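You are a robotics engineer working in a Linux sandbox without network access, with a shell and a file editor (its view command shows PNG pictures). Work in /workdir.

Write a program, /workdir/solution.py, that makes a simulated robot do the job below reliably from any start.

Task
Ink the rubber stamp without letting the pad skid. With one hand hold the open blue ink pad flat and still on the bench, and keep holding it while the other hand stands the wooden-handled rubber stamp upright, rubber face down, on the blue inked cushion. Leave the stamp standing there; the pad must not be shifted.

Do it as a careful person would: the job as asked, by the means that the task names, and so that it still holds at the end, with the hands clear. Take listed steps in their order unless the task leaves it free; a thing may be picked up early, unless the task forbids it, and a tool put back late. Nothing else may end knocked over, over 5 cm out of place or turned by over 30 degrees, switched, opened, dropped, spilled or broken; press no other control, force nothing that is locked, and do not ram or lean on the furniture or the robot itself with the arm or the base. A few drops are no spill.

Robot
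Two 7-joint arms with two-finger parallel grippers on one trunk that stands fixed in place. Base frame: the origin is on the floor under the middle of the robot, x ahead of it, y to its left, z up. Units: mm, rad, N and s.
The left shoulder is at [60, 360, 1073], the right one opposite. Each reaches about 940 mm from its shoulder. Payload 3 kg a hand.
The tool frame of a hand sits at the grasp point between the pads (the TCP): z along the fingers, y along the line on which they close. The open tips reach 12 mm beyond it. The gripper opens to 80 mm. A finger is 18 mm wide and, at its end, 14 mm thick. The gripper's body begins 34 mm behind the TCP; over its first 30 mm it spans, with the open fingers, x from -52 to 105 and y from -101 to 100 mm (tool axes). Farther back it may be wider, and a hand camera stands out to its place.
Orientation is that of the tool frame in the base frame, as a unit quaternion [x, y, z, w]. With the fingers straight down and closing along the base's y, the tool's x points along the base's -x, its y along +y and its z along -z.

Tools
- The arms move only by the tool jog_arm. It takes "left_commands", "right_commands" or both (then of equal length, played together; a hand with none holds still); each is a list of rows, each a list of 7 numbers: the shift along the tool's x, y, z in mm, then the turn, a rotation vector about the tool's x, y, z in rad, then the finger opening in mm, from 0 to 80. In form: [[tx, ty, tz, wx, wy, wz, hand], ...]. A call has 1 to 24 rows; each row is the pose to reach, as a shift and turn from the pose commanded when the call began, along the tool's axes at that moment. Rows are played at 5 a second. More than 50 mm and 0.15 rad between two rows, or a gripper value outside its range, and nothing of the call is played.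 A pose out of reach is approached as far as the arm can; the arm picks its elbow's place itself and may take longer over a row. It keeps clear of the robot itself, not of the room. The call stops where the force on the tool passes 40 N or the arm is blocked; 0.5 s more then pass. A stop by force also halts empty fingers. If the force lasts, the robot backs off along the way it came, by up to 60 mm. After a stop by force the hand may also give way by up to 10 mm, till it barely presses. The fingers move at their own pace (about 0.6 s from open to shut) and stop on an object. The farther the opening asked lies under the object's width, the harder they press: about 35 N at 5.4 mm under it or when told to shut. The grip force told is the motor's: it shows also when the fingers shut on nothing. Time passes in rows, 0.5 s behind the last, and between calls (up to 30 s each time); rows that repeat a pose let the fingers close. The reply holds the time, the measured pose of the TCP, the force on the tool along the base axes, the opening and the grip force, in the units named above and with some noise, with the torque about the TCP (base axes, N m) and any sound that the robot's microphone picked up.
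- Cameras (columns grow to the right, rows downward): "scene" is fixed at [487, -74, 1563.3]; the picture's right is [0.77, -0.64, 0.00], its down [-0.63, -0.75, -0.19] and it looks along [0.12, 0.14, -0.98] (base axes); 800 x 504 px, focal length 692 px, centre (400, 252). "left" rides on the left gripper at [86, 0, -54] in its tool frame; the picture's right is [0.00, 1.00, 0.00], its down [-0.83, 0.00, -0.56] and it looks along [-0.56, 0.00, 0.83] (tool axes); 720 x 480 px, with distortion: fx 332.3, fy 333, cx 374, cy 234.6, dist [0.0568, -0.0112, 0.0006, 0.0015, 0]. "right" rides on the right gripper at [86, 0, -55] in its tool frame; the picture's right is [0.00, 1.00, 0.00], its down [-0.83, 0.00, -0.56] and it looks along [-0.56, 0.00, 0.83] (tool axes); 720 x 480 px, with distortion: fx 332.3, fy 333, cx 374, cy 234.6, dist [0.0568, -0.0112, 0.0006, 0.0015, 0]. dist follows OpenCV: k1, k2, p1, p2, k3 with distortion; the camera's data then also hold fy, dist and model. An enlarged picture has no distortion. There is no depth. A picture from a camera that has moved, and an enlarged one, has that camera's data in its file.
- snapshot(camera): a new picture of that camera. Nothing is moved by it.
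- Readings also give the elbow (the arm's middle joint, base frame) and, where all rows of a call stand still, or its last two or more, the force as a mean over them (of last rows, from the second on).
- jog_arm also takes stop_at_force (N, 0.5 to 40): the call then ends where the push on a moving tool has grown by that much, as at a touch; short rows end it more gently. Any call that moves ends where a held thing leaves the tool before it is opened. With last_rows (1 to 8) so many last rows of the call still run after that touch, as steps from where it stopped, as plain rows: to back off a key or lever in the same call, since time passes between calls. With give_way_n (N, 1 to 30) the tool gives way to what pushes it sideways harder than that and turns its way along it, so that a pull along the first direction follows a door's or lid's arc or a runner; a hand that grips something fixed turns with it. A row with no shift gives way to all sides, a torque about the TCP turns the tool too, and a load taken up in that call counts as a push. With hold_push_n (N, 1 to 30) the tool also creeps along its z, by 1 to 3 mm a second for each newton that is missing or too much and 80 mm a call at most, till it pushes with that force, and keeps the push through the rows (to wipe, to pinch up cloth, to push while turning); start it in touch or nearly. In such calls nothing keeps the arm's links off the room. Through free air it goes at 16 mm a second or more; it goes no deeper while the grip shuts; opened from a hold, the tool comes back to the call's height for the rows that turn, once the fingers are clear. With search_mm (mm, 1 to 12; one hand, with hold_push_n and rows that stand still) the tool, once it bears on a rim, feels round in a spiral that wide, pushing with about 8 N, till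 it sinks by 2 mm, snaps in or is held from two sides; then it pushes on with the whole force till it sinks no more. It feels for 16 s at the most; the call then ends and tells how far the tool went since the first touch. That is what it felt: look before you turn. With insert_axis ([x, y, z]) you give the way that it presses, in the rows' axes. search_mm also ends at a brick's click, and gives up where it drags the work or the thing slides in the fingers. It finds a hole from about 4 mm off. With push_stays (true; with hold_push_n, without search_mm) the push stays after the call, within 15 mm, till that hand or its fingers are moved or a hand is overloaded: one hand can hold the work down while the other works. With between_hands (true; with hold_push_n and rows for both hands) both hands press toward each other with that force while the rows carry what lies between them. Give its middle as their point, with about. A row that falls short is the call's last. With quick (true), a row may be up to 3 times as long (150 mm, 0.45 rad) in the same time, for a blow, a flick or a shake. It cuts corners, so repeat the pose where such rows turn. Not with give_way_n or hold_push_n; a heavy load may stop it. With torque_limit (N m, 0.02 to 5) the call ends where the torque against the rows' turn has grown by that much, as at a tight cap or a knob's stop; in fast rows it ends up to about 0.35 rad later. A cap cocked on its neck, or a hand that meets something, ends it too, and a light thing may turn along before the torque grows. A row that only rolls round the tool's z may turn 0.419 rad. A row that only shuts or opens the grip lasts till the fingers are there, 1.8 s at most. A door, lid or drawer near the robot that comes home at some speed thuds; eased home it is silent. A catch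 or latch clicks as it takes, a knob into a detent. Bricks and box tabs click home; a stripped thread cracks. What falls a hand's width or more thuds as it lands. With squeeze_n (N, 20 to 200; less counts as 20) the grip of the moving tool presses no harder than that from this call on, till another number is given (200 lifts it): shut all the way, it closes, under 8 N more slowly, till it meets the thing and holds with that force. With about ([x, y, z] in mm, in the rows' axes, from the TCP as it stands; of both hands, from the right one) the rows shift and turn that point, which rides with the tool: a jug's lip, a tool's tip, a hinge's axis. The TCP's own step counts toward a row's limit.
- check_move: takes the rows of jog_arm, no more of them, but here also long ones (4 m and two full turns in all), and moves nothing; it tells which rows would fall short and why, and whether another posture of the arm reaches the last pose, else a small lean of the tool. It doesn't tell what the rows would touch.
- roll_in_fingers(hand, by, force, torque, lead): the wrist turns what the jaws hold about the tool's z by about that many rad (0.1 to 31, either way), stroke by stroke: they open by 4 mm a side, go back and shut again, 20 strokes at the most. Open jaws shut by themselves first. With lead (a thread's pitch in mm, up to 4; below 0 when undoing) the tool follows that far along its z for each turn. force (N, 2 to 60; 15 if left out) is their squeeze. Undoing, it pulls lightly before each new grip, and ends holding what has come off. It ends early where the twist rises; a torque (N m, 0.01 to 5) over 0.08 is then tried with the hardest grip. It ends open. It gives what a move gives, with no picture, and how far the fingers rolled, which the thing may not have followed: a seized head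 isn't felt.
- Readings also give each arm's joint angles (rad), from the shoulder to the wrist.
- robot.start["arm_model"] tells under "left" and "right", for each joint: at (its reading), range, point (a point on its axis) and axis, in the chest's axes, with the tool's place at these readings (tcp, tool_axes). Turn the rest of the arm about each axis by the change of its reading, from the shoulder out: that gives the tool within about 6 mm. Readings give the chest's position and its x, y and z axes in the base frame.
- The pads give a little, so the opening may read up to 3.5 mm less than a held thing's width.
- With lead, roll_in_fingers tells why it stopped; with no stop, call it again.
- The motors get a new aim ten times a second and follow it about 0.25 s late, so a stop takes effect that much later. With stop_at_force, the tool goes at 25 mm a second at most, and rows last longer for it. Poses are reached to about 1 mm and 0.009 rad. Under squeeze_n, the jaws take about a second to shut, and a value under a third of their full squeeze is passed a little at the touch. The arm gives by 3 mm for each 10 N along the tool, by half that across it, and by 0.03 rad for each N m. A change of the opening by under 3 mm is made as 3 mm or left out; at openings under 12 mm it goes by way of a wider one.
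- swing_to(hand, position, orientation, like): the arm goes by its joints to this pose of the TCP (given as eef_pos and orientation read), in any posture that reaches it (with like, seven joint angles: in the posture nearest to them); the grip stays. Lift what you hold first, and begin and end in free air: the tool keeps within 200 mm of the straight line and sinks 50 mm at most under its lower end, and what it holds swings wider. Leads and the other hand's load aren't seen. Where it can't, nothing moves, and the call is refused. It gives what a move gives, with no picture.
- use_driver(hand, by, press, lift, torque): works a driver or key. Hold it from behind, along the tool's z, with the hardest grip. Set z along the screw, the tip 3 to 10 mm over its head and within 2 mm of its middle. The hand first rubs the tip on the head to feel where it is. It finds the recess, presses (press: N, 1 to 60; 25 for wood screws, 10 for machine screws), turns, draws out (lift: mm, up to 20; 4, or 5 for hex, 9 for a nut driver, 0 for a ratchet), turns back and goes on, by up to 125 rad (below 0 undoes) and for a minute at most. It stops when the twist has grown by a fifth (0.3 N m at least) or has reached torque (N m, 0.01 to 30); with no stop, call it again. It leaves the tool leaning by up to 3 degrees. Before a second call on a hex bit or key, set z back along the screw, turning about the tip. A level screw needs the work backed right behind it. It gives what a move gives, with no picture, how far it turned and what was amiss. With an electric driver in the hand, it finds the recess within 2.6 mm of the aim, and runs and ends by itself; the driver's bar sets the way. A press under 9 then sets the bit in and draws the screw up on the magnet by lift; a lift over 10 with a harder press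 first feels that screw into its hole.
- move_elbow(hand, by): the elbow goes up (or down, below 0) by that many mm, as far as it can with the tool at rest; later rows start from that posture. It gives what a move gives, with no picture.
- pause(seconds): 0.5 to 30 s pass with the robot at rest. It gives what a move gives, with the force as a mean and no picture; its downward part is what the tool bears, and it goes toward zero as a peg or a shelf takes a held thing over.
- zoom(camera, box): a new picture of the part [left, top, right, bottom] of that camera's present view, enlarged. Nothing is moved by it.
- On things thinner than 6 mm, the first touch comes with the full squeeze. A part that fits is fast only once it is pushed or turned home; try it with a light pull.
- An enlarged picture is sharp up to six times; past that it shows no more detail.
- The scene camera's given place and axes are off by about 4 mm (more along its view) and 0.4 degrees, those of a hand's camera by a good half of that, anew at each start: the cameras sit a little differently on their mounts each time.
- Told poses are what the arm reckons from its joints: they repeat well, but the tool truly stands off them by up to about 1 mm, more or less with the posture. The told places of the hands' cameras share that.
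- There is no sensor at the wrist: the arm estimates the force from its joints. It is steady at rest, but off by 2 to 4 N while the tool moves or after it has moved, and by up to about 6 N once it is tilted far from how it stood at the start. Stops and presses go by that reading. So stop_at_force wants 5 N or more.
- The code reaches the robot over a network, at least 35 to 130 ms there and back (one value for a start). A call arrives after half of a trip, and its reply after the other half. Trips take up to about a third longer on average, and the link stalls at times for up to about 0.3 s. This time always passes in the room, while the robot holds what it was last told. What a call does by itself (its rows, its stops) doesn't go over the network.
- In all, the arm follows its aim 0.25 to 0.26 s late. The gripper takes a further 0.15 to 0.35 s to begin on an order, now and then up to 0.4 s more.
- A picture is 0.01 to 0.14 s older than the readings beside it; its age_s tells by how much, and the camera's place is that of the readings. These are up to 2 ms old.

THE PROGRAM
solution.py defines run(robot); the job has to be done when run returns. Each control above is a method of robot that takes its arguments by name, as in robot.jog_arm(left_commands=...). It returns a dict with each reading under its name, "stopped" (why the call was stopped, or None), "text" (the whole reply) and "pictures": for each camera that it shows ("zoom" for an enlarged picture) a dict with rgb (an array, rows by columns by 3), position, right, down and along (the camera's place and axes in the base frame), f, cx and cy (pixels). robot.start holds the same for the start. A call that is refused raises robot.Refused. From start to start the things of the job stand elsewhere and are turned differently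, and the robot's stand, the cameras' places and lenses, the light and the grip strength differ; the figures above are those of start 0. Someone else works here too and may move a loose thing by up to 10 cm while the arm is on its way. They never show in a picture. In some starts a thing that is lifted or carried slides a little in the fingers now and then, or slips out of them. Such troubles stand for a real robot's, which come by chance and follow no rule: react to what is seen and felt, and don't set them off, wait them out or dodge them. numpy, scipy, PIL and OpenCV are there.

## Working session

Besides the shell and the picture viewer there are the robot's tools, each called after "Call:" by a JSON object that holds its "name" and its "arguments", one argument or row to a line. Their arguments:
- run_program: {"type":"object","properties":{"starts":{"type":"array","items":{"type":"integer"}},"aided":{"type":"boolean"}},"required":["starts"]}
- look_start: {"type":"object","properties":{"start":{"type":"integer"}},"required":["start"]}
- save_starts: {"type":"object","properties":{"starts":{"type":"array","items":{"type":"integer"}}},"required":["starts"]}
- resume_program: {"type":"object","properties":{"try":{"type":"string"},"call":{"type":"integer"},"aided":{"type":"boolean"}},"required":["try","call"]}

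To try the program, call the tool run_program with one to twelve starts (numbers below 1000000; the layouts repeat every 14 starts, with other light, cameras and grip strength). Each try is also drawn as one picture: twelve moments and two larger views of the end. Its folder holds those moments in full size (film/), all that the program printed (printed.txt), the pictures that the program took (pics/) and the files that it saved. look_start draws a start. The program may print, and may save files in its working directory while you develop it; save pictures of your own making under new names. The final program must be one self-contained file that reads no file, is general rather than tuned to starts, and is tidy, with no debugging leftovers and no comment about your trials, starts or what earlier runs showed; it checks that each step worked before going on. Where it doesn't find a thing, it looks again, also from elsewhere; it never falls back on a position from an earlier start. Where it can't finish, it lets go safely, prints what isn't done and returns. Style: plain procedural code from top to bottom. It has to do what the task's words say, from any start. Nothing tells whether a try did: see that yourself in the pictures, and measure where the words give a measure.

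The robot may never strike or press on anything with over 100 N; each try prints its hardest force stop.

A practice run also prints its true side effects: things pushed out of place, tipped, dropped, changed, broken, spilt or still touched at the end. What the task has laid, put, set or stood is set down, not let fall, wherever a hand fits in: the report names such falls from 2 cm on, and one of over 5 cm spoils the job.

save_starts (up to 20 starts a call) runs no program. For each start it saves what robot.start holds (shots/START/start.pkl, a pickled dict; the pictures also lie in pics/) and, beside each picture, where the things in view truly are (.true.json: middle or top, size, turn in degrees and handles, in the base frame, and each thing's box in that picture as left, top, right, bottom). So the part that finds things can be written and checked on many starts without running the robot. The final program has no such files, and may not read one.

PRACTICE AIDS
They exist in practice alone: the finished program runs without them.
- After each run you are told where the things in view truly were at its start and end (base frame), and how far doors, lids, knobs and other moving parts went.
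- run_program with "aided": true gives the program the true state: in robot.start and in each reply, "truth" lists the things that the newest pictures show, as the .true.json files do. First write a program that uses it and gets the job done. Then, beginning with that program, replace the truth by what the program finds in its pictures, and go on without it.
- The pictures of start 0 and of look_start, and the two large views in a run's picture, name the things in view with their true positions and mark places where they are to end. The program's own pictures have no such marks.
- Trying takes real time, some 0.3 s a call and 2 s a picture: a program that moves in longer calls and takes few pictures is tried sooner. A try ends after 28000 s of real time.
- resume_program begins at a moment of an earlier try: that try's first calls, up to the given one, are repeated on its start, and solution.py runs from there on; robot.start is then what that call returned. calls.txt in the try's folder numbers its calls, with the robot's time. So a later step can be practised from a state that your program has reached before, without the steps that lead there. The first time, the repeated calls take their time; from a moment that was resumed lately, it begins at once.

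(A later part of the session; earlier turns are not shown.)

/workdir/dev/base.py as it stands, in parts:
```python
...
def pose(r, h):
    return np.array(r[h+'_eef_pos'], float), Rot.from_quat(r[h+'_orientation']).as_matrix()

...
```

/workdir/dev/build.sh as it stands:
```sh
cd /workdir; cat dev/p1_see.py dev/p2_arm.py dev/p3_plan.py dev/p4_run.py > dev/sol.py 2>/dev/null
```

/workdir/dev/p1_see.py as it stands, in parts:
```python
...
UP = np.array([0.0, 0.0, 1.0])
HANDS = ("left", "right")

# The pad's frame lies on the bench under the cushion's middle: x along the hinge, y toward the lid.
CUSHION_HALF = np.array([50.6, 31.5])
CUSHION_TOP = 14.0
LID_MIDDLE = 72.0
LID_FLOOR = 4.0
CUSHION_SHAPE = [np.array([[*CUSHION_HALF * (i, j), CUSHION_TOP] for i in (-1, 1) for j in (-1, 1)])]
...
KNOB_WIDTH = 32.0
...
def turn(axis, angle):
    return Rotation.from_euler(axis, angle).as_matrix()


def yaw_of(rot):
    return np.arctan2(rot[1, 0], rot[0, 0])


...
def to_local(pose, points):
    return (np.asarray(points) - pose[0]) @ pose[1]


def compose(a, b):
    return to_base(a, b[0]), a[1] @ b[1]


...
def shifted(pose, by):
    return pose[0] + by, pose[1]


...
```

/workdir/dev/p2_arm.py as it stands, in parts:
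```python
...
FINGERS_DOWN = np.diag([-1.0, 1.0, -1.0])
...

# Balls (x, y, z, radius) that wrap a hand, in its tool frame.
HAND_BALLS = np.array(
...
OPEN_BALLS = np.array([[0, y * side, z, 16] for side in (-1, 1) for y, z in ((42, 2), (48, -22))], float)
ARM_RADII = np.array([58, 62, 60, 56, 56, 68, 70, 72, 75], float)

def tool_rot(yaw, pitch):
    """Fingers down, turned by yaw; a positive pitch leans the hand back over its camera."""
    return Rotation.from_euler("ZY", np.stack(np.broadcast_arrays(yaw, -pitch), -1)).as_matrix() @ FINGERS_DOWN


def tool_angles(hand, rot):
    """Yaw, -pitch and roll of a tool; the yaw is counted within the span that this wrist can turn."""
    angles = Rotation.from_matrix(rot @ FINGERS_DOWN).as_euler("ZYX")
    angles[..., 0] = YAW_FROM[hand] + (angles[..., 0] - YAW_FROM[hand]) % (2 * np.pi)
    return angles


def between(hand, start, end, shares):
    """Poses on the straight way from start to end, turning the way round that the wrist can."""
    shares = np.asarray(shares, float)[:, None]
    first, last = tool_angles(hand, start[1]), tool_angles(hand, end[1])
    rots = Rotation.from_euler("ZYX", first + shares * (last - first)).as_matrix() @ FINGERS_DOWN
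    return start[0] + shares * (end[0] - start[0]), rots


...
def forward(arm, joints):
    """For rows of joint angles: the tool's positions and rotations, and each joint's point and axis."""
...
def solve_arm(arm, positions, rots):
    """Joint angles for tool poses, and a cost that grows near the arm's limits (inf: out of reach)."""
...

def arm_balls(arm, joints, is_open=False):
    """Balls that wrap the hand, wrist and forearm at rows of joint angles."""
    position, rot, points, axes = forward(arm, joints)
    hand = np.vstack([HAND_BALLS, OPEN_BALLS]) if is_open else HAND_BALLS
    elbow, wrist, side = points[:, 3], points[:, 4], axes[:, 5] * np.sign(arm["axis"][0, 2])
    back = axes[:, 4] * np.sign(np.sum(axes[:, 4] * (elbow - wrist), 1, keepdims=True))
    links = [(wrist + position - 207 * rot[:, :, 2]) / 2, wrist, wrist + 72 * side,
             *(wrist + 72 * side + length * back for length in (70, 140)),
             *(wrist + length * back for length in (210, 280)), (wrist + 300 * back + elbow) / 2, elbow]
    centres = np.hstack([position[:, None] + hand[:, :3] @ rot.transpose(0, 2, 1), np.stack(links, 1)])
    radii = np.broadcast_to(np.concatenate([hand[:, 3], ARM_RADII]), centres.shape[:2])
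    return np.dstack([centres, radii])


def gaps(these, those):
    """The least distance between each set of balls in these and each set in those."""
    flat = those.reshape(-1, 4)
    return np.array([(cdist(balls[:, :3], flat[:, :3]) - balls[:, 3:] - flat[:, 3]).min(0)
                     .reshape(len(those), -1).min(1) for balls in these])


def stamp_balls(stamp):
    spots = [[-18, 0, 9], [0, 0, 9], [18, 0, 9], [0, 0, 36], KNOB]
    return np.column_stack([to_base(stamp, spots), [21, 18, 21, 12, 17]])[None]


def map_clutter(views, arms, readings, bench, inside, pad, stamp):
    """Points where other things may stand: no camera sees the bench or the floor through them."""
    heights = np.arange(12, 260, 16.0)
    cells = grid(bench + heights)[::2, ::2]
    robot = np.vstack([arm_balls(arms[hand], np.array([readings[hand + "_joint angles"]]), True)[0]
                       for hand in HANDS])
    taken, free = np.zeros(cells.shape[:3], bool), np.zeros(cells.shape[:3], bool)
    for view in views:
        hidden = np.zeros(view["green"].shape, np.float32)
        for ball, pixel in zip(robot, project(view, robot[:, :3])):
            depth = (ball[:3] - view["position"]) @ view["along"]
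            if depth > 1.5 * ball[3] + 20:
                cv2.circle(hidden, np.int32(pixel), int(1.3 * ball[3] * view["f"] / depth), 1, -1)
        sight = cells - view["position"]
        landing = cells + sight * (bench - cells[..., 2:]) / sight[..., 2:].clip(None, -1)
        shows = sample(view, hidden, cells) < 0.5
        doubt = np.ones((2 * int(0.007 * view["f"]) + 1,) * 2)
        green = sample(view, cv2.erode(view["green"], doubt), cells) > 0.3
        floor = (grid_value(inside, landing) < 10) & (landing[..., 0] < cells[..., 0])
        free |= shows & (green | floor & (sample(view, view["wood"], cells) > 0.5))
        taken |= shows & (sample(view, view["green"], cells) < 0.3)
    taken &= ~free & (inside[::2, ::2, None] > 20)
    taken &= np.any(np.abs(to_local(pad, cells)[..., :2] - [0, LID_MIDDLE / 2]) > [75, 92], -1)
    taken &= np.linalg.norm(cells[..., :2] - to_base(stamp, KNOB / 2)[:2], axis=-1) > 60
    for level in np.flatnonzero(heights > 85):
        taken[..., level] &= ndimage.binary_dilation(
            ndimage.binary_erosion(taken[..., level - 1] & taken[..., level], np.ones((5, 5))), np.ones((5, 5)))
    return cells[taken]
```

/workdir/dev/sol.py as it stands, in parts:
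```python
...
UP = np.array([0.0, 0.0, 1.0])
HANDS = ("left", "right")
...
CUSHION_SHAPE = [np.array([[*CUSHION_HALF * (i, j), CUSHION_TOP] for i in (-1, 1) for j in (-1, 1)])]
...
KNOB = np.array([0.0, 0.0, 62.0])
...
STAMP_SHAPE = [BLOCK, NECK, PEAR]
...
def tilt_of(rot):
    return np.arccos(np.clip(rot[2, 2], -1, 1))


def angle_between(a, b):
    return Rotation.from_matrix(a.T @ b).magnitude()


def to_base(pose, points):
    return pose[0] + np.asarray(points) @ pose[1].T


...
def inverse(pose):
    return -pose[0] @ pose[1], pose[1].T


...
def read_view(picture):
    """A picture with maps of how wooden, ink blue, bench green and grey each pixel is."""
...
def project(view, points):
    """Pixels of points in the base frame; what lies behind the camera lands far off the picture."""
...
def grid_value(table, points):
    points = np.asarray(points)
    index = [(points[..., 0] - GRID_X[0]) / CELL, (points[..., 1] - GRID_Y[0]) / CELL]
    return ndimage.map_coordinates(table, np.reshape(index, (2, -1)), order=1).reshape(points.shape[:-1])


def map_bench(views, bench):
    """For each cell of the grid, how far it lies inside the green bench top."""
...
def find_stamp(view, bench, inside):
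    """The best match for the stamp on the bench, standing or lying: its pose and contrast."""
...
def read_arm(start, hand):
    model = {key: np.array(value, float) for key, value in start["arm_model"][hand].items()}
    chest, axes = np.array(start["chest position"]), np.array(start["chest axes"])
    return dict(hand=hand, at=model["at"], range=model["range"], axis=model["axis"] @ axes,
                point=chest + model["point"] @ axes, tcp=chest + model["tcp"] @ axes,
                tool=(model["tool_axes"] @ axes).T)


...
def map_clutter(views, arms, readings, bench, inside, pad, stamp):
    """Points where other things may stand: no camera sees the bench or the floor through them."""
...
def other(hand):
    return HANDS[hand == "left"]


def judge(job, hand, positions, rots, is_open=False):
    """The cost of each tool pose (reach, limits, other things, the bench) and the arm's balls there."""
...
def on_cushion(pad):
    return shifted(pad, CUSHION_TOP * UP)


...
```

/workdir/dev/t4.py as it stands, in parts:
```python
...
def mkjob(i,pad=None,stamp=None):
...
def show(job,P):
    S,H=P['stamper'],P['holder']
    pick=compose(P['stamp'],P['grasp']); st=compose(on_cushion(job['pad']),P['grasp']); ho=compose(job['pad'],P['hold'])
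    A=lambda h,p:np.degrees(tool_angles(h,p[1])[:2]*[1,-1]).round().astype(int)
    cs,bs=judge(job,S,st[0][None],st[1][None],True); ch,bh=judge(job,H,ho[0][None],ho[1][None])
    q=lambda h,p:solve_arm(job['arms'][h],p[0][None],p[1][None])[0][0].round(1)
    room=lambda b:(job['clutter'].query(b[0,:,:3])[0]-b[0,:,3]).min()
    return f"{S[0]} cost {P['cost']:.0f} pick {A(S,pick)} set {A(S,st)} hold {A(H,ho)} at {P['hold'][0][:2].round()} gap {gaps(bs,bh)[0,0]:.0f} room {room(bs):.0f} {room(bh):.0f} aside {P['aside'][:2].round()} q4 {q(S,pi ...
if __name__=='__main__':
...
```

```bash
cd /workdir; cat > dev/t5.py <<'EOF'
from t4 import *
import itertools
def best(job,S,sl,hl,rolls,hrolls,offs,us,vs):
    H=other(S); pad=job['pad']; circle=np.radians(np.arange(0,360,15))
    y,l,r,o=(a.ravel() for a in np.meshgrid(circle,np.radians(sl),np.radians(rolls),offs))
    R=tool_rot(y,l)@Rotation.from_euler('x',r[:,None]).as_matrix(); P=KNOB-1.5*UP-3*R[:,:,2]+o[:,None]*[1,0,0]
    c,b=judge(job,S,to_base(on_cushion(pad),P),pad[1]@R,True)
    xs,ys,y2,l2,r2=(a.ravel() for a in np.meshgrid(us,vs,circle,np.radians(hl),np.radians(hrolls)))
    R2=tool_rot(y2,l2)@Rotation.from_euler('x',r2[:,None]).as_matrix(); P2=np.column_stack([xs,ys,4+7*np.abs(np.sin(l2))+14*np.abs(np.sin(r2))])-12*R2[:,:,2]
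    c2,b2=judge(job,H,to_base(pad,P2),pad[1]@R2)
    i=np.flatnonzero(c<60); j=np.flatnonzero((c2<60)&(grid_value(job['inside'],to_base(pad,P2))>8))
    if not len(i) or not len(j): return f'{S[0]} none {len(i)} {len(j)}'
    G=gaps(b[i],b2[j]); a,k=np.unravel_index(G.argmax(),G.shape); I,J=i[a],j[k]
    D=np.degrees
    return f"{S[0]} gap {G.max():3.0f} set {D(tool_angles(S,pad[1]@R[I])[0]):4.0f} {D(l[I]):3.0f} {D(r[I]):3.0f} {o[I]:3.0f} hold {D(tool_angles(H,pad[1]@R2[J])[0]):4.0f} {D(l2[J]):3.0f} {D(r2[J]):3.0f} at {xs[J]},{ys[J]} c {c[I]:.0f} {c2[J]:.0f}"
for i in map(int,sys.argv[1:]):
    job=mkjob(i)
    for name,args in [('base',(range(-40,41,10),[-35,-25,-15,0,10,20],[0],[0],[0],[-28,28],[62,82])),
                      ('more',(range(-50,51,10),[-35,-25,-15,0,10,20,24],[0],[0],[-10,10],[-34,34],[62,88])),
                      ('roll',(range(-50,51,10),[-35,-25,-15,0,10,20,24],[-15,0,15],[-12,0,12],[-10,10],[-34,34],[88]))]:
        print(i,name,' | '.join(best(job,S,*args) for S in HANDS),flush=True)
EOF
export OMP_NUM_THREADS=1 OPENBLAS_NUM_THREADS=1; python3 dev/t5.py 2 10 12 1 > /tmp/a.txt & python3 dev/t5.py 5 6 8 3 > /tmp/b.txt; wait; cat /tmp/a.txt /tmp/b.txt
```

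```text
2 base l gap   8 set  -59  40   0   0 hold  -89 -35   0 at 28,62 c 7 21 | r gap -36 set   91  40   0   0 hold  -14  20   0 at -28,62 c 1 39
2 more l gap  22 set  -59  50   0 -10 hold  -89 -35   0 at 34,62 c 27 19 | r gap -10 set  -74 -50   0  10 hold  -59  24   0 at -34,62 c 1 48
2 roll l gap  36 set  -44  50  15 -10 hold  106  24  12 at 34,88 c 52 37 | r gap -19 set   46  50 -15  10 hold -179 -25 -12 at -34,88 c 3 56
10 base l gap -16 set   87 -40   0   0 hold  237 -35   0 at 28,62 c 2 55 | r gap   6 set   12  40   0   0 hold   57 -25   0 at -28,62 c 1 40
10 more l gap  -0 set  -93  50   0 -10 hold  237 -35   0 at 34,62 c 2 52 | r gap  23 set   12  50   0 -10 hold -183  10   0 at -34,88 c 4 29
10 roll l gap -31 set -183 -40 -15  10 hold  207 -35   0 at 34,88 c 26 37 | r gap  25 set   12  50  15  10 hold -183  10   0 at -34,88 c 5 29
12 base l gap -14 set  -64  40   0   0 hold  191 -35   0 at -28,62 c 40 3 | r gap  11 set  -94 -40   0   0 hold -184 -35   0 at 28,82 c 27 1
12 more l gap   1 set  -64  50   0  10 hold  206 -35   0 at -34,62 c 22 32 | r gap  22 set  -94 -50   0 -10 hold -199 -35   0 at 34,88 c 21 1
12 roll l gap  15 set   86 -50  15  10 hold   41  24 -12 at -34,88 c 55 13 | r gap  48 set  131  20  15 -10 hold  -79  24 -12 at 34,88 c 19 1
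1 base l gap  14 set   58 -40   0   0 hold  178 -35   0 at -28,62 c 28 2 | r gap  16 set  118  30   0   0 hold  -77  20   0 at 28,82 c 24 1
1 more l gap  27 set -137  20   0  10 hold   58  24   0 at -34,62 c 13 1 | r gap  25 set  -62 -40   0 -10 hold  -17  24   0 at 34,62 c 35 0
1 roll l gap -27 set   13 -20  15  10 hold  163  24  12 at 34,88 c 10 1 | r gap   0 set  118  50  15 -10 hold   73 -25 -12 at 34,88 c 2 1
5 base l gap  22 set   99 -40   0   0 hold  204 -35   0 at -28,82 c 51 17 | r gap   2 set   54   0   0   0 hold -216 -35   0 at 28,82 c 30 5
5 more l gap  30 set  -81  50   0  10 hold  219 -35   0 at -34,88 c 30 30 | r gap  13 set   99  50   0 -10 hold -171 -35   0 at 34,88 c 23 1
5 roll l gap  53 set -111  30 -15  10 hold   39  24 -12 at -34,88 c 15 1 | r gap  41 set  144  20  15 -10 hold  -51  24 -12 at 34,88 c 30 0
6 base l gap  23 set -140  20   0   0 hold   -5  20   0 at -28,82 c 31 37 | r gap  25 set  130  40   0   0 hold -170 -35   0 at 28,82 c 19 34
6 more l gap  44 set -140  20   0  10 hold   10  24   0 at -34,88 c 23 49 | r gap  43 set  130  50   0 -10 hold -185 -35   0 at 34,88 c 20 28
6 roll l gap  56 set -155  30 -15  10 hold   -5  24 -12 at -34,88 c 16 46 | r gap  51 set  160  20   0 -10 hold   10  24  12 at 34,88 c 32 44
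8 base l gap -50 set  -54  40   0   0 hold  -99 -35   0 at -28,62 c 37 39 | r gap  20 set   81  40   0   0 hold -204 -35   0 at -28,82 c 37 0
8 more l gap -39 set  -39  30   0 -10 hold  231 -35   0 at -34,88 c 35 30 | r gap  30 set   81  50   0 -10 hold  -54  24   0 at 34,88 c 15 33
8 roll l gap -31 set -204 -30 -15 -10 hold  231 -35   0 at -34,88 c 51 30 | r gap  48 set   96  50  15 -10 hold  -84  24 -12 at 34,88 c 7 49
3 base l gap  18 set  -34  40   0   0 hold  -64 -35   0 at 28,82 c 1 2 | r gap  33 set   41  40   0   0 hold -109  20   0 at -28,82 c 17 36
3 more l gap  34 set  -34  50   0 -10 hold  -64 -35   0 at 34,88 c 21 20 | r gap  50 set   56  50   0  10 hold -109  24   0 at -34,88 c 11 31
3 roll l gap  40 set   11  50  15 -10 hold  161  20  12 at 34,88 c 3 55 | r gap  54 set   41  50 -15  10 hold -139  24 -12 at -34,88 c 5 39
```

```bash
cd /workdir; python3 - <<'EOF'
s=open('dev/p2_arm.py').read()
a=s.index("# Balls (x, y, z, radius)"); b=s.index("ARM_RADII")
s=s[:a]+'''# Balls (x, y, z, radius) that wrap the right hand and one shut finger, in the tool frame. The left is mirrored.
HAND_BALLS = np.array(
    [[0, y, -54, 26] for y in range(-80, 81, 20)]
    + [[0, y, -84, 32 - abs(y) / 13] for y in range(-81, 82, 27)]
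    + [[-39, y, z, 17] for y in (-11, 11) for z in (-55, -75)]
    + [[95, 0, -65, 24], [68, 0, -78, 13], [46, 0, -87, 13]]
    + [[0, -70, -130, 29], [0, -45, -132, 32], [0, 60, -110, 17], [0, 88, -106, 19]]
    + [[0, 0, z, 48] for z in (-135, -165, -200, -235)], float)
FINGER_BALLS = np.array([[0, 7, 3, 13], [0, 13, -13, 14], [0, 19, -27, 15]], float)
'''+s[b:]
s=s.replace('''def arm_balls(arm, joints, is_open=False):''','''def arm_balls(arm, joints, opening):''')
s=s.replace('''    hand = np.vstack([HAND_BALLS, OPEN_BALLS]) if is_open else HAND_BALLS
    elbow, wrist, side = points[:, 3], points[:, 4], axes[:, 5] * np.sign(arm["axis"][0, 2])
''','''    mirror, finger = np.sign(arm["axis"][0, 2]), FINGER_BALLS + [0, opening / 2, 0, 0]
    hand = np.vstack([HAND_BALLS * [1, mirror, 1, 1], finger, finger * [1, -1, 1, 1]])
    elbow, wrist, side = points[:, 3], points[:, 4], axes[:, 5] * mirror
''')
s=s.replace('''np.array([readings[hand + "_joint angles"]]), True)''','''np.array([readings[hand + "_joint angles"]]), 80)''')
open('dev/p2_arm.py','w').write(s)
EOF
cat > dev/p3_plan.py <<'EOF'

# ---------------------------------------------------------------- planning

CARRY_HEIGHT = 30.0
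TRAVEL_HEIGHT = 125.0
RELEASE_OPENING = 56.0
PARK = {"left": (np.array([470.0, 310.0, 1020.0]), FINGERS_DOWN),
        "right": (np.array([470.0, -310.0, 1020.0]), FINGERS_DOWN)}
HAND_CORNERS = np.array([[x, y * side, z] for side in (-1, 1) for x, y, z in
                         [(20, 101, -34), (-20, 101, -34), (-52, 21, -44), (100, 14, -48), (114, 14, -67)]], float)


def other(hand):
    return HANDS[hand == "left"]


def over_pad(pad, points, margin):
    return np.all(np.abs(to_local(pad, points)[..., :2] - [0, LID_MIDDLE / 2]) < PAD_HALF + margin, -1)


def judge(job, hand, positions, rots, opening):
    """The cost of each tool pose (reach, limits, other things, the bench) and the arm's balls there."""
    joints, cost = solve_arm(job["arms"][hand], positions, rots)
    balls = arm_balls(job["arms"][hand], joints, opening)
    room = (job["clutter"].query(balls[..., :3], distance_upper_bound=110)[0] - balls[..., 3]).min(1)
    corners = positions[:, None] + HAND_CORNERS @ rots.transpose(0, 2, 1)
    too_low = corners[..., 2] < job["bench"] + 15 + 9 * over_pad(job["pad"], corners, 5)
    return cost + (25 - room).clip(0) + 4 * (5 - room).clip(0) + np.where(too_low.any(1), np.inf, 0), balls


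def judge_way(job, hand, poses, opening):
    legs = [between(hand, a, b, np.linspace(0, 1, 7)) for a, b in zip(poses, poses[1:])]
    cost, balls = judge(job, hand, *map(np.concatenate, zip(*legs)), opening)
    return cost.max(), balls


def gap_cost(gap):
    return np.where(gap < 4, np.inf, (35 - gap).clip(0) + 4 * (18 - gap).clip(0))


def before_grasp(pick):
    return shifted(pick, 30 * UP - 35 * pick[1][:, 2])


def list_grasps(job, hand):
    """Ways to take the stamp by its knob and stand it on the cushion: cost, grasp, goal and the arm's balls."""
    pad, stamp = job["pad"], job["stamp"]
    yaws, leans = (a.ravel() for a in np.meshgrid(CIRCLE, np.radians([-45, -35, -22, -10, 0, 10, 20, 30, 38, 45])))
    rots = tool_rot(yaws, leans)
    places = KNOB - 1.5 * UP - 3 * rots[:, :, 2]
    pick_cost, _ = judge(job, hand, to_base(stamp, places), stamp[1] @ rots, 80)
    pick_yaws = tool_angles(hand, stamp[1] @ rots)[:, 0]
    pick_cost += 2 * np.abs(pick_yaws) + 25 * leans ** 2
    options = []
    for along in (-10, 0, 10):
        middle = np.array([along, 0, CUSHION_TOP])
        set_cost, balls = judge(job, hand, to_base(pad, middle + places), pad[1] @ rots, RELEASE_OPENING)
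        set_yaws = tool_angles(hand, pad[1] @ rots)[:, 0]
        for i in np.flatnonzero(np.isfinite(set_cost)):
            twists = yaws[i] - yaws
            askew = np.abs(np.sin(twists))
            costs = pick_cost + 4 * np.abs(pick_yaws - set_yaws[i]) + 70 * askew
            costs[(askew > 0.3) | (leans != leans[i])] = np.inf
            k = costs.argmin()
            goal = middle, turn("z", twists[k])
            options.append((costs[k] + set_cost[i] + 0.8 * abs(along), (places[k], rots[k]), goal, balls[i]))
    return cheapest(options, 160)


def list_holds(job, hand):
    """Ways to press both fingertips on the pad's open lid: cost, hold and the arm's balls."""
    pad = job["pad"]
    xs, ys, yaws, leans = (a.ravel() for a in np.meshgrid(
        [-31, 0, 31], LID_MIDDLE + np.array([-12, 0, 13]), CIRCLE, np.radians([-40, -32, -20, -8, 4, 15, 24])))
    spots = np.column_stack([xs, ys, LID_FLOOR + 7 * np.abs(np.sin(leans))])
    rots = tool_rot(yaws, leans)
    places = spots - 12 * rots[:, :, 2]
    cost, balls = judge(job, hand, to_base(pad, places), pad[1] @ rots, 0)
    cost += 25 * leans ** 2 + 2 * np.abs(tool_angles(hand, pad[1] @ rots)[:, 0]) + 0.1 * np.hypot(xs, ys - LID_MIDDLE)
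    cost += 8 * (8 - grid_value(job["inside"], to_base(pad, spots))).clip(0)
    cost += gap_cost(gaps(stamp_balls(shifted(pad, CUSHION_TOP * UP)), balls)[0] - 5)
    return cheapest(zip(cost, zip(places, rots), balls), 450)


def cheapest(options, count):
    return sorted((option for option in options if np.isfinite(option[0])), key=lambda option: option[0])[:count]


def list_pairs(job, stamper):
    """The best grasps and holds such that both hands fit side by side at the pad."""
    grasps, holds = list_grasps(job, stamper), list_holds(job, other(stamper))
    if not grasps or not holds:
        return []
    costs = gap_cost(gaps(np.array([grasp[-1] for grasp in grasps]), np.array([hold[-1] for hold in holds])))
    costs += np.add.outer([grasp[0] for grasp in grasps], [hold[0] for hold in holds])
    return [dict(cost=costs[i, j], stamper=stamper, holder=other(stamper),
                 grasp=grasps[i][1], goal=grasps[i][2], hold=holds[j][1])
            for i in np.argsort(costs.min(1))[:8] for j in np.argsort(costs[i])[:5:4] if np.isfinite(costs[i, j])]


def add_ways(job, plan):
    """Choose where the stamp waits beside the pad while the other hand comes, and add the cost of all ways."""
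    stamper, holder, pad = plan["stamper"], plan["holder"], job["pad"]
    pick, hold = compose(job["stamp"], plan["grasp"]), compose(pad, plan["hold"])
    goal = compose(pad, plan["goal"])
    over = shifted(compose(goal, plan["grasp"]), (CARRY_HEIGHT - CUSHION_TOP) * UP)
    parked = judge_way(job, holder, [PARK[holder]] * 2, 80)[1][:1]
    holding = judge_way(job, holder, [hold, hold], 0)[1][:1]
    fetch_cost, fetch = judge_way(job, stamper, [PARK[stamper], shifted(pick, TRAVEL_HEIGHT * UP),
                                                 before_grasp(pick), pick], 80)
    come_cost, come = judge_way(job, holder, [PARK[holder], shifted(hold, TRAVEL_HEIGHT * UP), hold], 0)
    common = plan["cost"] + 0.5 * (fetch_cost + come_cost) + gap_cost(gaps(parked, fetch).min() - 10)
    best = dict(plan, cost=np.inf)
    for angle, distance in ((angle, distance) for angle in CIRCLE[::2] for distance in (120, 170)):
        aside = distance * np.array([np.cos(angle), np.sin(angle), 0])
        foot, wait = goal[0] + aside, shifted(over, aside)
        if over_pad(pad, foot, 45) or grid_value(job["inside"], foot) < 40 or not np.isfinite(common):
            continue
        carry_cost, carry = judge_way(job, stamper, [shifted(pick, CARRY_HEIGHT * UP), wait, over], KNOB_WIDTH)
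        leave_cost, leave = judge_way(job, stamper, leaving(over, aside), RELEASE_OPENING)
        trail = np.linspace(job["stamp"][0] + CARRY_HEIGHT * UP, foot, 12)
        cost = (common + 0.5 * max(carry_cost, leave_cost) + 2 * max(0, 45 - job["clutter"].query(trail)[0].min())
                + 0.04 * (np.linalg.norm(wait[0] - pick[0]) + distance)
                + gap_cost(min(gaps(carry[7:8], come).min() - 10, gaps(parked, carry).min() - 10))
                + 0.5 * gap_cost(min(gaps(holding, carry[7:]).min(), gaps(holding, leave).min())))
        if cost < best["cost"]:
            best = dict(plan, cost=cost, aside=aside)
    return best


def leaving(pose, aside):
    """The way of the open hand off the knob, and then out from beside the other hand."""
    backed = shifted(pose, -42 * pose[1][:, 2])
    return [pose, backed, shifted(backed, 0.3 * aside + 25 * UP), shifted(backed, aside + 70 * UP)]


def list_plans(job):
    plans = []
    for pair in sorted(list_pairs(job, "left") + list_pairs(job, "right"), key=lambda pair: pair["cost"]):
        if len(plans) >= 5 and pair["cost"] + 15 > min(plan["cost"] for plan in plans):
            break
        plans.append(add_ways(job, pair))
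    return sorted((plan for plan in plans if np.isfinite(plan["cost"])), key=lambda plan: plan["cost"])

EOF
python3 - <<'EOF'
s=open('/workdir/dev/p1_see.py').read()
s=s.replace("LID_MIDDLE = 72.0\n","PAD_HALF = np.array([55.0, 72.0])\nLID_MIDDLE = 72.0\n").replace('HANDS = ("left", "right")\n','HANDS = ("left", "right")\nCIRCLE = np.radians(np.arange(0, 360, 15))\n')
open('/workdir/dev/p1_see.py','w').write(s)
s=open('/workdir/dev/t4.py').read()
s=s.replace("pick=compose(P['stamp'],P['grasp']); st=compose(on_cushion(job['pad']),P['grasp'])","pick=compose(job['stamp'],P['grasp']); st=compose(compose(job['pad'],P['goal']),P['grasp'])").replace("st[1][None],True)","st[1][None],56)").replace("ho[1][None])","ho[1][None],0)").replace("at {P['hold']","goal {P['goal'][0][0]:.0f} {np.degrees(yaw_of(P['goal'][1])):.0f} at {P['hold']")
open('/workdir/dev/t4.py','w').write(s)
EOF
sh dev/build.sh
export OMP_NUM_THREADS=1 OPENBLAS_NUM_THREADS=1; python3 dev/t4.py 0 7 > /tmp/a.txt & python3 dev/t4.py 7 14 > /tmp/b.txt; wait; cat /tmp/a.txt /tmp/b.txt
```

```text
0 5 r cost 33 pick [-26  20] set [116  20] hold [-64  24] goal 0 -180 at [-1. 90.] gap 42 room 117 157 aside [120.   0.] q4 1.2 1.8 2.1 2.5s
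1 5 l cost 45 pick [ 34 -22] set [ 58 -22] hold [28 24] goal 0 0 at [-33.  76.] gap 24 room 135 151 aside [  0. 120.] q4 1.2 1.0 1.8 2.9s
2 8 l cost 145 pick [-14  30] set [-29  30] hold [-89 -40] goal -10 0 at [39. 60.] gap 16 room 20 64 aside [-104.   60.] q4 1.9 1.4 0.9 2.6s
3 5 r cost 47 pick [-11  20] set [56 20] hold [-94  24] goal 0 0 at [-35.  87.] gap 31 room 91 64 aside [  60. -104.] q4 1.6 2.0 1.0 1.8s
4 9 r cost 44 pick [110  30] set [97 30] hold [-98  24] goal 0 180 at [-1. 90.] gap 35 room 56 38 aside [120.   0.] q4 1.2 1.7 1.2 3.5s
5 5 l cost 59 pick [-37  38] set [-81  38] hold [69 24] goal 10 0 at [-34.  88.] gap 35 room 25 54 aside [  0. 120.] q4 1.9 0.9 1.6 2.8s
6 6 l cost 114 pick [ 78 -10] set [ 55 -10] hold [10 24] goal 10 0 at [-32.  90.] gap 22 room 36 6 aside [ 60. 104.] q4 0.8 1.0 2.1 2.7s
7 5 l cost 32 pick [-73  20] set [-62  20] hold [103  24] goal 0 0 at [33. 89.] gap 38 room 34 82 aside [  0. 170.] q4 2.0 1.7 1.1 2.0s
8 5 r cost 82 pick [10 38] set [81 38] hold [-54  24] goal -10 -180 at [-1. 90.] gap 36 room 50 49 aside [-104.  -60.] q4 1.0 0.8 1.0 2.4s
9 5 l cost 30 pick [-90  20] set [-103   20] hold [62 24] goal 0 0 at [-34.  88.] gap 36 room 86 72 aside [-60. 104.] q4 1.9 1.0 1.8 3.3s
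10 0 None 1.4s
11 7 l cost 50 pick [-3 20] set [-121   20] hold [29 15] goal 10 0 at [-32.  88.] gap 36 room 104 26 aside [  0. 120.] q4 1.9 1.1 2.2 3.1s
12 0 None 1.8s
13 5 r cost 34 pick [86 20] set [109  20] hold [-41  24] goal 0 0 at [-1. 90.] gap 40 room 75 194 aside [  60. -104.] q4 1.0 1.3 1.7 2.7s
```

```bash
cd /workdir; cat > dev/t6.py <<'EOF'
from t4 import *
D=lambda h,R:np.degrees(tool_angles(h,R)[:2]*[1,-1]).round()
for i in map(int,sys.argv[1:]):
    job=mkjob(i); pad=job['pad']
    for S in HANDS:
        g,h=list_grasps(job,S),list_holds(job,other(S))
        print(i,S,len(g),len(h))
        if g and h:
            G=gaps(np.array([x[-1] for x in g]),np.array([x[-1] for x in h]))
            for a in np.argsort(-G.max(1))[:4]:
                b=G[a].argmax(); print('   gap %.0f'%G[a,b],'gc %.0f hc %.0f'%(g[a][0],h[b][0]),D(S,job['stamp'][1]@g[a][1][1]),D(S,pad[1]@g[a][2][1]@g[a][1][1]),D(other(S),pad[1]@h[b][1][1]),h[b][1][0].round())
        print('   pairs',[round(p['cost']) for p in list_pairs(job,S)])
EOF
python3 dev/t6.py 10 12 2 6
```

```text
10 left 160 0
   pairs []
10 right 160 238
   gap 59 gc 36 hc 179 [50. 45.] [27. 45.] [-138.   24.] [-34.  88.  18.]
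   gap 53 gc 28 hc 179 [50. 45.] [27. 45.] [-138.   24.] [-34.  88.  18.]
   gap 51 gc 24 hc 179 [65. 38.] [42. 38.] [-138.   24.] [-34.  88.  18.]
   gap 51 gc 33 hc 179 [65. 45.] [42. 45.] [-138.   24.] [-34.  88.  18.]
   pairs [65, 112, 65, 116, 65, 107, 66, 94, 66, 82, 66, 90, 67, 108, 67, 89]
12 left 61 449
   gap -0 gc 59 hc 46 [-147.   45.] [-64.  45.] [191. -40.] [-33.  67.  18.]
   gap -1 gc 65 hc 46 [-147.   38.] [-64.  38.] [191. -40.] [-33.  67.  18.]
   gap -6 gc 57 hc 46 [-147.   45.] [-64.  45.] [191. -40.] [-33.  67.  18.]
   gap -10 gc 64 hc 46 [-147.   38.] [-64.  38.] [191. -40.] [-33.  67.  18.]
   pairs []
12 right 160 314
   gap 27 gc 33 hc 10 [ 3. 45.] [86. 45.] [-49.  24.] [34. 88. 18.]
   gap 27 gc 28 hc 10 [ 3. 38.] [86. 38.] [-49.  24.] [34. 88. 18.]
   gap 24 gc 25 hc 11 [ 3. 30.] [86. 30.] [-64.  24.] [35. 87. 18.]
   gap 22 gc 27 hc 24 [ 3. 45.] [86. 45.] [-184.  -40.] [31. 93. 18.]
   pairs [46, 60, 46, 61, 47, 70, 51, 76, 51, 67, 53, 70, 54, 81, 87, 108]
2 left 160 7
   gap 31 gc 31 hc 96 [-44.  38.] [-59.  38.] [-89. -40.] [39. 72. 18.]
   gap 27 gc 34 hc 96 [-59.  45.] [-74.  45.] [-89. -40.] [39. 72. 18.]
   gap 24 gc 19 hc 96 [-44.  30.] [-59.  30.] [-89. -40.] [39. 72. 18.]
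   gap 24 gc 18 hc 96 [-29.  30.] [-44.  30.] [-89. -40.] [39. 72. 18.]
   pairs [118, 119, 119, 173, 120, 189, 121, 121, 124, 200, 126, 221]
2 right 160 0
   pairs []
6 left 160 450
   gap 35 gc 35 hc 138 [-102.   10.] [-125.   10.] [40. 24.] [-34.  88.  18.]
   gap 31 gc 27 hc 136 [-102.   10.] [-125.   10.] [55. 24.] [-35.  87.  18.]
   gap 31 gc 29 hc 136 [-87.  10.] [-110.   10.] [55. 24.] [-35.  87.  18.]
   gap 27 gc 35 hc 138 [ 93. -22.] [ 70. -22.] [40. 24.] [-34.  88.  18.]
   pairs [75, 110, 75, 142, 76, 162, 76, 159, 76, 140, 90, 140, 107, 161, 130, 187]
6 right 0 450
   pairs []
```

```bash
cd /workdir; cat > dev/t7.py <<'EOF'
from t4 import *
job=mkjob(2); pad=job['pad']; arm=job['arms']['right']
for lean in (24,15,-40):
  for yaw in range(0,91,15):
    R=tool_rot(np.radians([yaw+(180 if lean<0 else 0)]),np.radians([lean])); P=to_base(pad,[[31,72,7]])-12*R[:,:,2]
    q,c=solve_arm(arm,P,R); p,r,pts,ax=forward(arm,q)
    c2,b=judge(job,'right',P,R,0)
    print(lean,yaw,q.round(2),c.round(),c2.round(),(p-P).round(1),np.linalg.norm(pts[0,4]-pts[0,0]).round(),gaps(stamp_balls(shifted(pad,14*UP)),b).round())
EOF
python3 dev/t7.py
```

```text
24 0 [[ 0.46  1.2  -0.14  1.17 -0.1   0.39  0.52]] [0.] [0.] [[ 0. -0.  0.]] 676.0 [[-8.]]
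24 15 [[ 0.38  1.19 -0.04  1.2  -0.02  0.34  0.13]] [0.] [2.] [[ 0.  0. -0.]] 672.0 [[-14.]]
24 30 [[ 0.29  1.19  0.08  1.19  0.05  0.35 -0.26]] [0.] [0.] [[ 0. -0. -0.]] 673.0 [[-23.]]
24 45 [[ 0.22  1.21  0.17  1.15  0.12  0.42 -0.63]] [1.] [1.] [[-0. -0.  0.]] 678.0 [[-31.]]
24 60 [[ 0.18  1.24  0.22  1.07  0.18  0.56 -0.97]] [1.] [1.] [[-0.  0.  0.]] 688.0 [[-24.]]
24 75 [[ 0.16  1.31  0.24  0.92  0.21  0.74 -1.24]] [8.] [8.] [[0. 0. 0.]] 701.0 [[-5.]]
24 90 [[ 0.17  1.46  0.28  0.62  0.15  0.99 -1.46]] [40.] [40.] [[-1.2 -0.3  0.3]] 717.0 [[13.]]
15 0 [[ 0.4   1.26 -0.07  0.99 -0.06  0.66  0.43]] [0.] [0.] [[ 0. -0.  0.]] 695.0 [[3.]]
15 15 [[ 0.36  1.24 -0.02  1.01 -0.02  0.62  0.11]] [0.] [0.] [[ 0. -0.  0.]] 693.0 [[0.]]
15 30 [[ 0.32  1.25  0.03  1.01  0.03  0.63 -0.21]] [0.] [0.] [[ 0. -0. -0.]] 693.0 [[-12.]]
15 45 [[ 0.29  1.27  0.08  0.97  0.07  0.68 -0.53]] [1.] [1.] [[-0.  0. -0.]] 697.0 [[-27.]]
15 60 [[ 0.26  1.3   0.12  0.89  0.1   0.76 -0.83]] [9.] [9.] [[ 0.  0. -0.]] 704.0 [[-34.]]
15 75 [[ 0.25  1.38  0.14  0.74  0.12  0.9  -1.11]] [26.] [26.] [[-0.  0. -0.]] 713.0 [[-15.]]
15 90 [[ 0.22  1.44  0.23  0.62  0.04  1.02 -1.35]] [inf] [inf] [[-5.  -1.5  1. ]] 717.0 [[6.]]
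-40 0 [[ 0.65  1.24 -0.41  1.32 -0.11  0.01 -2.4 ]] [1.] [inf] [[ 0.  0. -0.]] 655.0 [[-35.]]
-40 15 [[ 0.44  1.21 -0.12  1.34 -0.02 -0.1  -2.95]] [0.] [inf] [[0. 0. 0.]] 652.0 [[-37.]]
-40 30 [[ 0.18  1.22  0.23  1.34  0.04 -0.08 -3.52]] [25.] [inf] [[-0. -0.  0.]] 652.0 [[-28.]]
-40 45 [[-0.14  1.35  0.61  1.28 -0.55  0.1  -3.53]] [33.] [51.] [[-0. -0.  0.]] 662.0 [[-22.]]
-40 60 [[-0.41  1.61  1.06  1.24 -1.19  0.42 -3.53]] [inf] [inf] [[-12.3   2.    5.4]] 667.0 [[-8.]]
-40 75 [[-0.2   1.46  0.81  1.06 -0.21  0.57  1.87]] [36.] [36.] [[ 0. -0. -0.]] 688.0 [[3.]]
-40 90 [[0.06 1.48 0.43 0.67 0.33 0.96 1.47]] [39.] [39.] [[-0. -0.  0.]] 716.0 [[18.]]
```

```bash
cd /workdir; python3 - <<'EOF'
s=open('dev/p3_plan.py').read()
s=s.replace("[470.0, 310.0, 1020.0]","[430.0, 450.0, 1050.0]").replace("[470.0, -310.0, 1020.0]","[430.0, -450.0, 1050.0]")
s=s.replace("[-31, 0, 31], LID_MIDDLE + np.array([-12, 0, 13])","[-33, 0, 33], LID_MIDDLE + np.array([-12, 0, 14])")
open('dev/p3_plan.py','w').write(s)
EOF
sh dev/build.sh
export OMP_NUM_THREADS=1 OPENBLAS_NUM_THREADS=1; python3 dev/t4.py 0 7 > /tmp/a.txt & python3 dev/t4.py 7 14 > /tmp/b.txt; wait; cat /tmp/a.txt /tmp/b.txt
```

```text
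0 5 r cost 37 pick [-26  20] set [116  20] hold [-64  24] goal 0 -180 at [-1. 91.] gap 43 room 117 157 aside [120.   0.] q4 1.2 1.8 2.1 2.6s
1 5 l cost 46 pick [ 34 -22] set [ 58 -22] hold [28 24] goal 0 0 at [-35.  76.] gap 25 room 135 149 aside [  0. 120.] q4 1.2 1.0 1.8 2.9s
2 7 l cost 129 pick [-14  30] set [-29  30] hold [-89 -40] goal -10 0 at [41. 60.] gap 18 room 20 66 aside [-104.   60.] q4 1.9 1.4 0.9 2.4s
3 5 r cost 47 pick [-11  20] set [56 20] hold [-94  24] goal 0 0 at [-37.  88.] gap 32 room 91 62 aside [  60. -104.] q4 1.6 2.0 1.0 1.8s
4 12 r cost 47 pick [110  30] set [97 30] hold [-83  24] goal 0 180 at [-2. 90.] gap 37 room 56 32 aside [120.   0.] q4 1.2 1.7 1.3 4.2s
5 5 l cost 61 pick [-37  38] set [-81  38] hold [69 24] goal 10 0 at [-36.  89.] gap 37 room 25 52 aside [  0. 120.] q4 1.9 0.9 1.6 2.9s
6 6 l cost 110 pick [ 78 -10] set [ 55 -10] hold [10 24] goal 0 0 at [-34.  91.] gap 19 room 40 7 aside [ 60. 104.] q4 0.8 1.0 2.1 2.8s
7 5 l cost 36 pick [-73  20] set [-62  20] hold [103  24] goal 0 0 at [35. 90.] gap 39 room 34 84 aside [  0. 170.] q4 2.0 1.7 1.1 2.2s
8 7 r cost 83 pick [10 38] set [81 38] hold [-54  24] goal -10 -180 at [-1. 91.] gap 36 room 50 49 aside [-104.  -60.] q4 1.0 0.8 1.0 3.0s
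9 5 l cost 33 pick [-90  20] set [-103   20] hold [47 24] goal 0 0 at [-35.  90.] gap 36 room 86 59 aside [-60. 104.] q4 1.9 1.0 1.8 3.4s
10 7 r cost 95 pick [80 38] set [57 38] hold [-108   24] goal 10 0 at [-38.  73.] gap 33 room 86 12 aside [-104.  -60.] q4 1.4 1.3 1.2 3.0s
11 10 l cost 50 pick [-3 20] set [-121   20] hold [29 15] goal 0 0 at [-34.  89.] gap 31 room 96 26 aside [  0. 120.] q4 1.9 1.0 2.2 4.2s
12 14 r cost 86 pick [ 3 20] set [86 20] hold [-64  24] goal -10 0 at [37. 88.] gap 21 room 65 46 aside [ -60. -104.] q4 1.3 0.8 1.3 6.0s
13 9 r cost 37 pick [86 20] set [109  20] hold [-41  24] goal 0 0 at [-1. 91.] gap 41 room 75 195 aside [  60. -104.] q4 1.0 1.3 1.7 3.6s
```

```bash
cd /workdir; cat > dev/p4_run.py <<'EOF'

# ---------------------------------------------------------------- moving and looking

class Setback(Exception):
    """A step didn't work as it should; the job is begun anew."""


def tool_pose(job, hand):
    return np.array(job["now"][hand + "_eef_pos"]), Rotation.from_quat(job["now"][hand + "_orientation"]).as_matrix()


def as_rows(origin, poses, opening):
    return [[*to_local(origin, position).tolist(), *Rotation.from_matrix(origin[1].T @ rot).as_rotvec().tolist(),
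             float(opening)] for position, rot in poses]


def jog(job, hand, poses, opening, **options):
    rows = as_rows(tool_pose(job, hand), poses, opening)
    job["now"] = job["robot"].jog_arm(**{hand + "_commands": rows}, **options)
    return job["now"]["stopped"]


def move(job, hand, poses, opening, step=36.0, **options):
    """Go through the poses on straight legs of step mm a row, and check that the hand has arrived."""
    way = []
    for start, end in zip([tool_pose(job, hand), *poses], poses):
        swing = np.abs(tool_angles(hand, end[1]) - tool_angles(hand, start[1])).sum()
        count = int(max(np.linalg.norm(end[0] - start[0]) / step, swing / min(0.12, step / 200))) + 1
        way += zip(*between(hand, start, end, np.arange(1, count + 1) / count))
    for first in range(0, len(way), 24):
        part = way[first:first + 24]
        stopped = jog(job, hand, part, opening, **options)
        position, rot = tool_pose(job, hand)
        if stopped or np.linalg.norm(position - part[-1][0]) > 9 or angle_between(rot, part[-1][1]) > 0.06:
            raise Setback(f"the {hand} hand didn't get where it should ({stopped or 'it fell short'})")


def set_fingers(job, hand, opening):
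    jog(job, hand, [tool_pose(job, hand)] * 3, opening)


def lower_to_touch(job, hand, pose, opening):
    """Lower the hand slowly till it meets something near pose; a stop much higher up is tried once more."""
    for _ in range(3):
        depth = tool_pose(job, hand)[0][2] - pose[0][2]
        stopped = jog(job, hand, [shifted(pose, height * UP) for height in np.linspace(depth, -11, 15)[1:]],
                      opening, stop_at_force=5)
        if not stopped or tool_pose(job, hand)[0][2] < pose[0][2] + 6:
            return bool(stopped)
    return False


def look(job, camera):
    return read_view(job["robot"].snapshot(camera=camera)["pictures"][camera])


def refind_pad(job, cameras):
    """Measure the pad again where it was last seen, with the first of the cameras that shows it well."""
    for camera in cameras:
        view = look(job, camera)
        pad, contrast = fit_shape(view, "blue", CUSHION_SHAPE, job["pad"], [4, 4, 4, 0, 0, 0.05], size=200)
        if contrast > 0.7:
            return pad
    raise Setback("the pad isn't where it was")


def refind_stamp(job, camera, stamp, free):
    return fit_shape(look(job, camera), "wood", STAMP_SHAPE, stamp, free, KNOB, size=150)


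def survey(job, pictures):
    """Find the pad, the stamp, the bench and what else stands on it; False if pad or stamp doesn't show."""
    views = [read_view(picture) for picture in pictures]
    pads = [pad for pad in map(find_pad, views) if pad is not None]
    if not pads:
        return False
    job["pad"] = pads[0]
    job["bench"] = job["pad"][0][2] = np.median([pad[0][2] for pad in pads])
    job["inside"] = map_bench(views, job["bench"])
    job["stamp"], contrast = max((find_stamp(view, job["bench"], job["inside"]) for view in views),
                                 key=lambda match: match[1])
    if contrast < 0.74:
        return False
    job["clutter"] = cKDTree(map_clutter(views, job["arms"], job["now"], job["bench"], job["inside"],
                                         job["pad"], job["stamp"]))
    return True


def choose_plan(job):
    """The cheapest plan that the robot itself also finds within reach and clear of its own arms."""
    for plan in list_plans(job)[:8]:
        stamper, holder = plan["stamper"], plan["holder"]
        pick, hold = compose(job["stamp"], plan["grasp"]), compose(job["pad"], plan["hold"])
        down = compose(compose(job["pad"], plan["goal"]), plan["grasp"])
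        wait = shifted(down, plan["aside"] + CARRY_HEIGHT * UP)
        keys = {stamper: [tool_pose(job, stamper), shifted(pick, TRAVEL_HEIGHT * UP), pick, wait, wait, wait, down],
                holder: [PARK[holder]] * 4 + [shifted(hold, TRAVEL_HEIGHT * UP), hold, hold]}
        commands = {}
        for hand, poses in keys.items():
            origin = tool_pose(job, hand)
            way = [pose for a, b in zip([origin, *poses], poses) for pose in zip(*between(hand, a, b, [1 / 3, 2 / 3, 1]))]
            commands[hand + "_commands"] = as_rows(origin, way, KNOB_WIDTH if hand == stamper else 0)
        if "fall short" not in job["robot"].check_move(**commands)["text"]:
            return plan
    raise Setback("there is no way to fit both hands at the pad")


# ---------------------------------------------------------------- the steps of the job

def pick_up_stamp(job, plan):
    hand = plan["stamper"]
    move(job, plan["holder"], [PARK[plan["holder"]]], 80)
    pick = compose(job["stamp"], plan["grasp"])
    move(job, hand, [shifted(pick, TRAVEL_HEIGHT * UP), before_grasp(pick)], 80)
    for _ in range(2):
        stamp, contrast = refind_stamp(job, hand, job["stamp"], [5, 5, 5, 0, 0, 0.12])
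        if contrast < 0.5 or np.linalg.norm(stamp[0] - job["stamp"][0]) > 25:
            raise Setback("the stamp isn't where it was")
        job["stamp"] = stamp
        move(job, hand, [compose(stamp, plan["grasp"])], 80, step=10)
    job["bench"] = job["pad"][0][2] = stamp[0][2]
    set_fingers(job, hand, 0)
    check_grip(job, hand)
    move(job, hand, [shifted(tool_pose(job, hand), CARRY_HEIGHT * UP)], 0, step=10)
    check_grip(job, hand)


def check_grip(job, hand):
    if abs(job["now"][hand + "_gripper_width"] - KNOB_WIDTH) > 8:
        raise Setback("the stamp's knob isn't between the fingers")


def measure_grasp(job, plan):
    hand = plan["stamper"]
    check_grip(job, hand)
    tool = tool_pose(job, hand)
    stamp, contrast = refind_stamp(job, hand, compose(tool, inverse(plan["grasp"])), [3, 3, 3, 0.08, 0.08, 0.08])
    return stamp


def hold_pad(job, plan):
    hand = plan["holder"]
    for height in (TRAVEL_HEIGHT, 45):
        move(job, hand, [shifted(compose(job["pad"], plan["hold"]), height * UP)], 80)
        pad = refind_pad(job, [hand, plan["stamper"], "scene"])
        if np.linalg.norm(pad[0] - job["pad"][0]) > 25:
            raise Setback("the pad has been moved")
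        job["pad"] = pad
    hold = compose(job["pad"], plan["hold"])
    set_fingers(job, hand, 0)
    move(job, hand, [shifted(hold, 14 * UP)], 0, step=12)
    if not lower_to_touch(job, hand, hold, 0):
        raise Setback("the fingers didn't meet the pad's lid")
    tool = tool_pose(job, hand)
    jog(job, hand, [tool] * 8, 0, hold_push_n=8, push_stays=True, insert_axis=(-UP @ tool[1]).tolist())


def stand_stamp(job, plan):
    hand = plan["stamper"]
    measure_grasp(job, plan)
    goal = compose(job["pad"], plan["goal"])
    down = compose(goal, plan["grasp"])
    move(job, hand, [shifted(down, (CARRY_HEIGHT - CUSHION_TOP) * UP)], 0, step=20)
    measure_grasp(job, plan)
    if not lower_to_touch(job, hand, down, 0):
        raise Setback("the stamp didn't meet the cushion")
    set_fingers(job, hand, RELEASE_OPENING)
    move(job, hand, leaving(tool_pose(job, hand), plan["aside"])[1:], RELEASE_OPENING, step=15)
    job["stamp"] = goal


def ink_stamp(job):
    plan = choose_plan(job)
    pick_up_stamp(job, plan)
    goal = compose(job["pad"], plan["goal"])
    wait = shifted(compose(goal, plan["grasp"]), plan["aside"] + (CARRY_HEIGHT - CUSHION_TOP) * UP)
    move(job, plan["stamper"], [wait], 0, step=24)
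    hold_pad(job, plan)
    stand_stamp(job, plan)
    hand = plan["holder"]
    move(job, hand, [shifted(tool_pose(job, hand), 12 * UP), shifted(tool_pose(job, hand), TRAVEL_HEIGHT * UP)], 0)
    move(job, plan["stamper"], [PARK[plan["stamper"]]], 80)
    move(job, hand, [PARK[hand]], 80)


def run(robot):
    job = dict(robot=robot, now=robot.start, arms={hand: read_arm(robot.start, hand) for hand in HANDS})
    survey(job, [robot.start["pictures"][camera] for camera in ("scene", *HANDS)])
    try:
        ink_stamp(job)
    except Setback as setback:
        print("Setback:", setback)
EOF
cat > dev/dbg.py <<'EOF'

# ---- development wrappers
import time as _time
_T={}
def _truth():
    t=_T.get('truth') or []
    st=[a for a in t if a['name']=='rubber stamp']; top=[a for a in t if a['name']=='ink pad' and 'top' in a]
    return (st[0] if st else None),(top[0] if top else None)
class _Proxy:
    def __init__(s,r): s.r=r; s.start=r.start; s.Refused=r.Refused; s.n=0; _T['truth']=r.start.get('truth')
    def __getattr__(s,name):
        f=getattr(s.r,name)
        def g(**kw):
            r=f(**kw); s.n+=1
            if r.get('truth') and r.get('pictures'): _T['truth']=r['truth']
            if name=='check_move': print(f'[{s.n}] check:',r['text'][:300])
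            elif name in('jog_arm','pause'):
                hs=[h for h in HANDS if h+'_commands' in kw] or HANDS
                o={k:v for k,v in kw.items() if 'commands' not in k and k!='insert_axis'}
                for h in hs: print(f"[{s.n}] {r['time']:.1f} {h[0]} n{len(kw.get(h+'_commands',[]))} {r[h+'_eef_pos']} F{r[h+'_wrist_force']} w{r[h+'_gripper_width']} g{r[h+'_grip_force']}",o or '',r['stopped'] or '', ('| other F%s press %s'%(r[other(h)+'_wrist_force'],r.get(other(h)+'_still pressing with')) if r.get(other(h)+'_still pressing with') else ''))
            return r
        return g
_fit=fit_shape
def fit_shape(view,colour,shape,pose,free,*a,**k):
    p,c=_fit(view,colour,shape,pose,free,*a,**k)
    if k.get('size',0)>=150:
        st,top=_truth(); e=''
        if colour=='wood':
            if st: e='err %s yaw %.0f true tilt %s'%((to_base(p,[0,0,39])-st['centre']).round(1),(np.degrees(yaw_of(p[1]))-st['yaw']+90)%180-90,st['tilt'])
        elif top: e='err %s yaw %.1f'%((p[0]+14*UP-top['top']).round(1),(np.degrees(yaw_of(p[1]))-top['yaw']+90)%180-90)
        print('    fit',colour,p[0].round(1),'yaw %.0f tilt %.1f c %.2f'%(np.degrees(yaw_of(p[1])),np.degrees(tilt_of(p[1])),c),'moved',(p[0]-pose[0]).round(1),e)
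        _T['n']=_T.get('n',0)+1
        im=view['rgb'].copy()
        for part in shape: cv2.polylines(im,[cv2.convexHull(np.int32(project(view,to_base(p,part))*16))],True,(255,0,255),1,cv2.LINE_AA,4)
        cv2.imwrite('fit%02d.jpg'%_T['n'],im[...,::-1])
    return p,c
_choose=choose_plan
def choose_plan(job):
    P=_choose(job); A=lambda h,R:np.degrees(tool_angles(h,R)[:2]*[1,-1]).round(); S,H=P['stamper'],P['holder']
    print('PLAN',S,'cost %.0f'%P['cost'],'pick',A(S,job['stamp'][1]@P['grasp'][1]),'set',A(S,job['pad'][1]@P['goal'][1]@P['grasp'][1]),'hold',A(H,job['pad'][1]@P['hold'][1]),P['hold'][0].round(),'goal',P['goal'][0],'aside',P['aside'].round(),'bench %.1f'%job['bench'])
    return P
_run=run
def run(robot): _run(_Proxy(robot))
EOF
cat > dev/mk.sh <<'EOF'
cd /workdir; sh dev/build.sh; cat dev/sol.py dev/dbg.py > solution.py
EOF
sh dev/mk.sh
```

```text
(no output)
```

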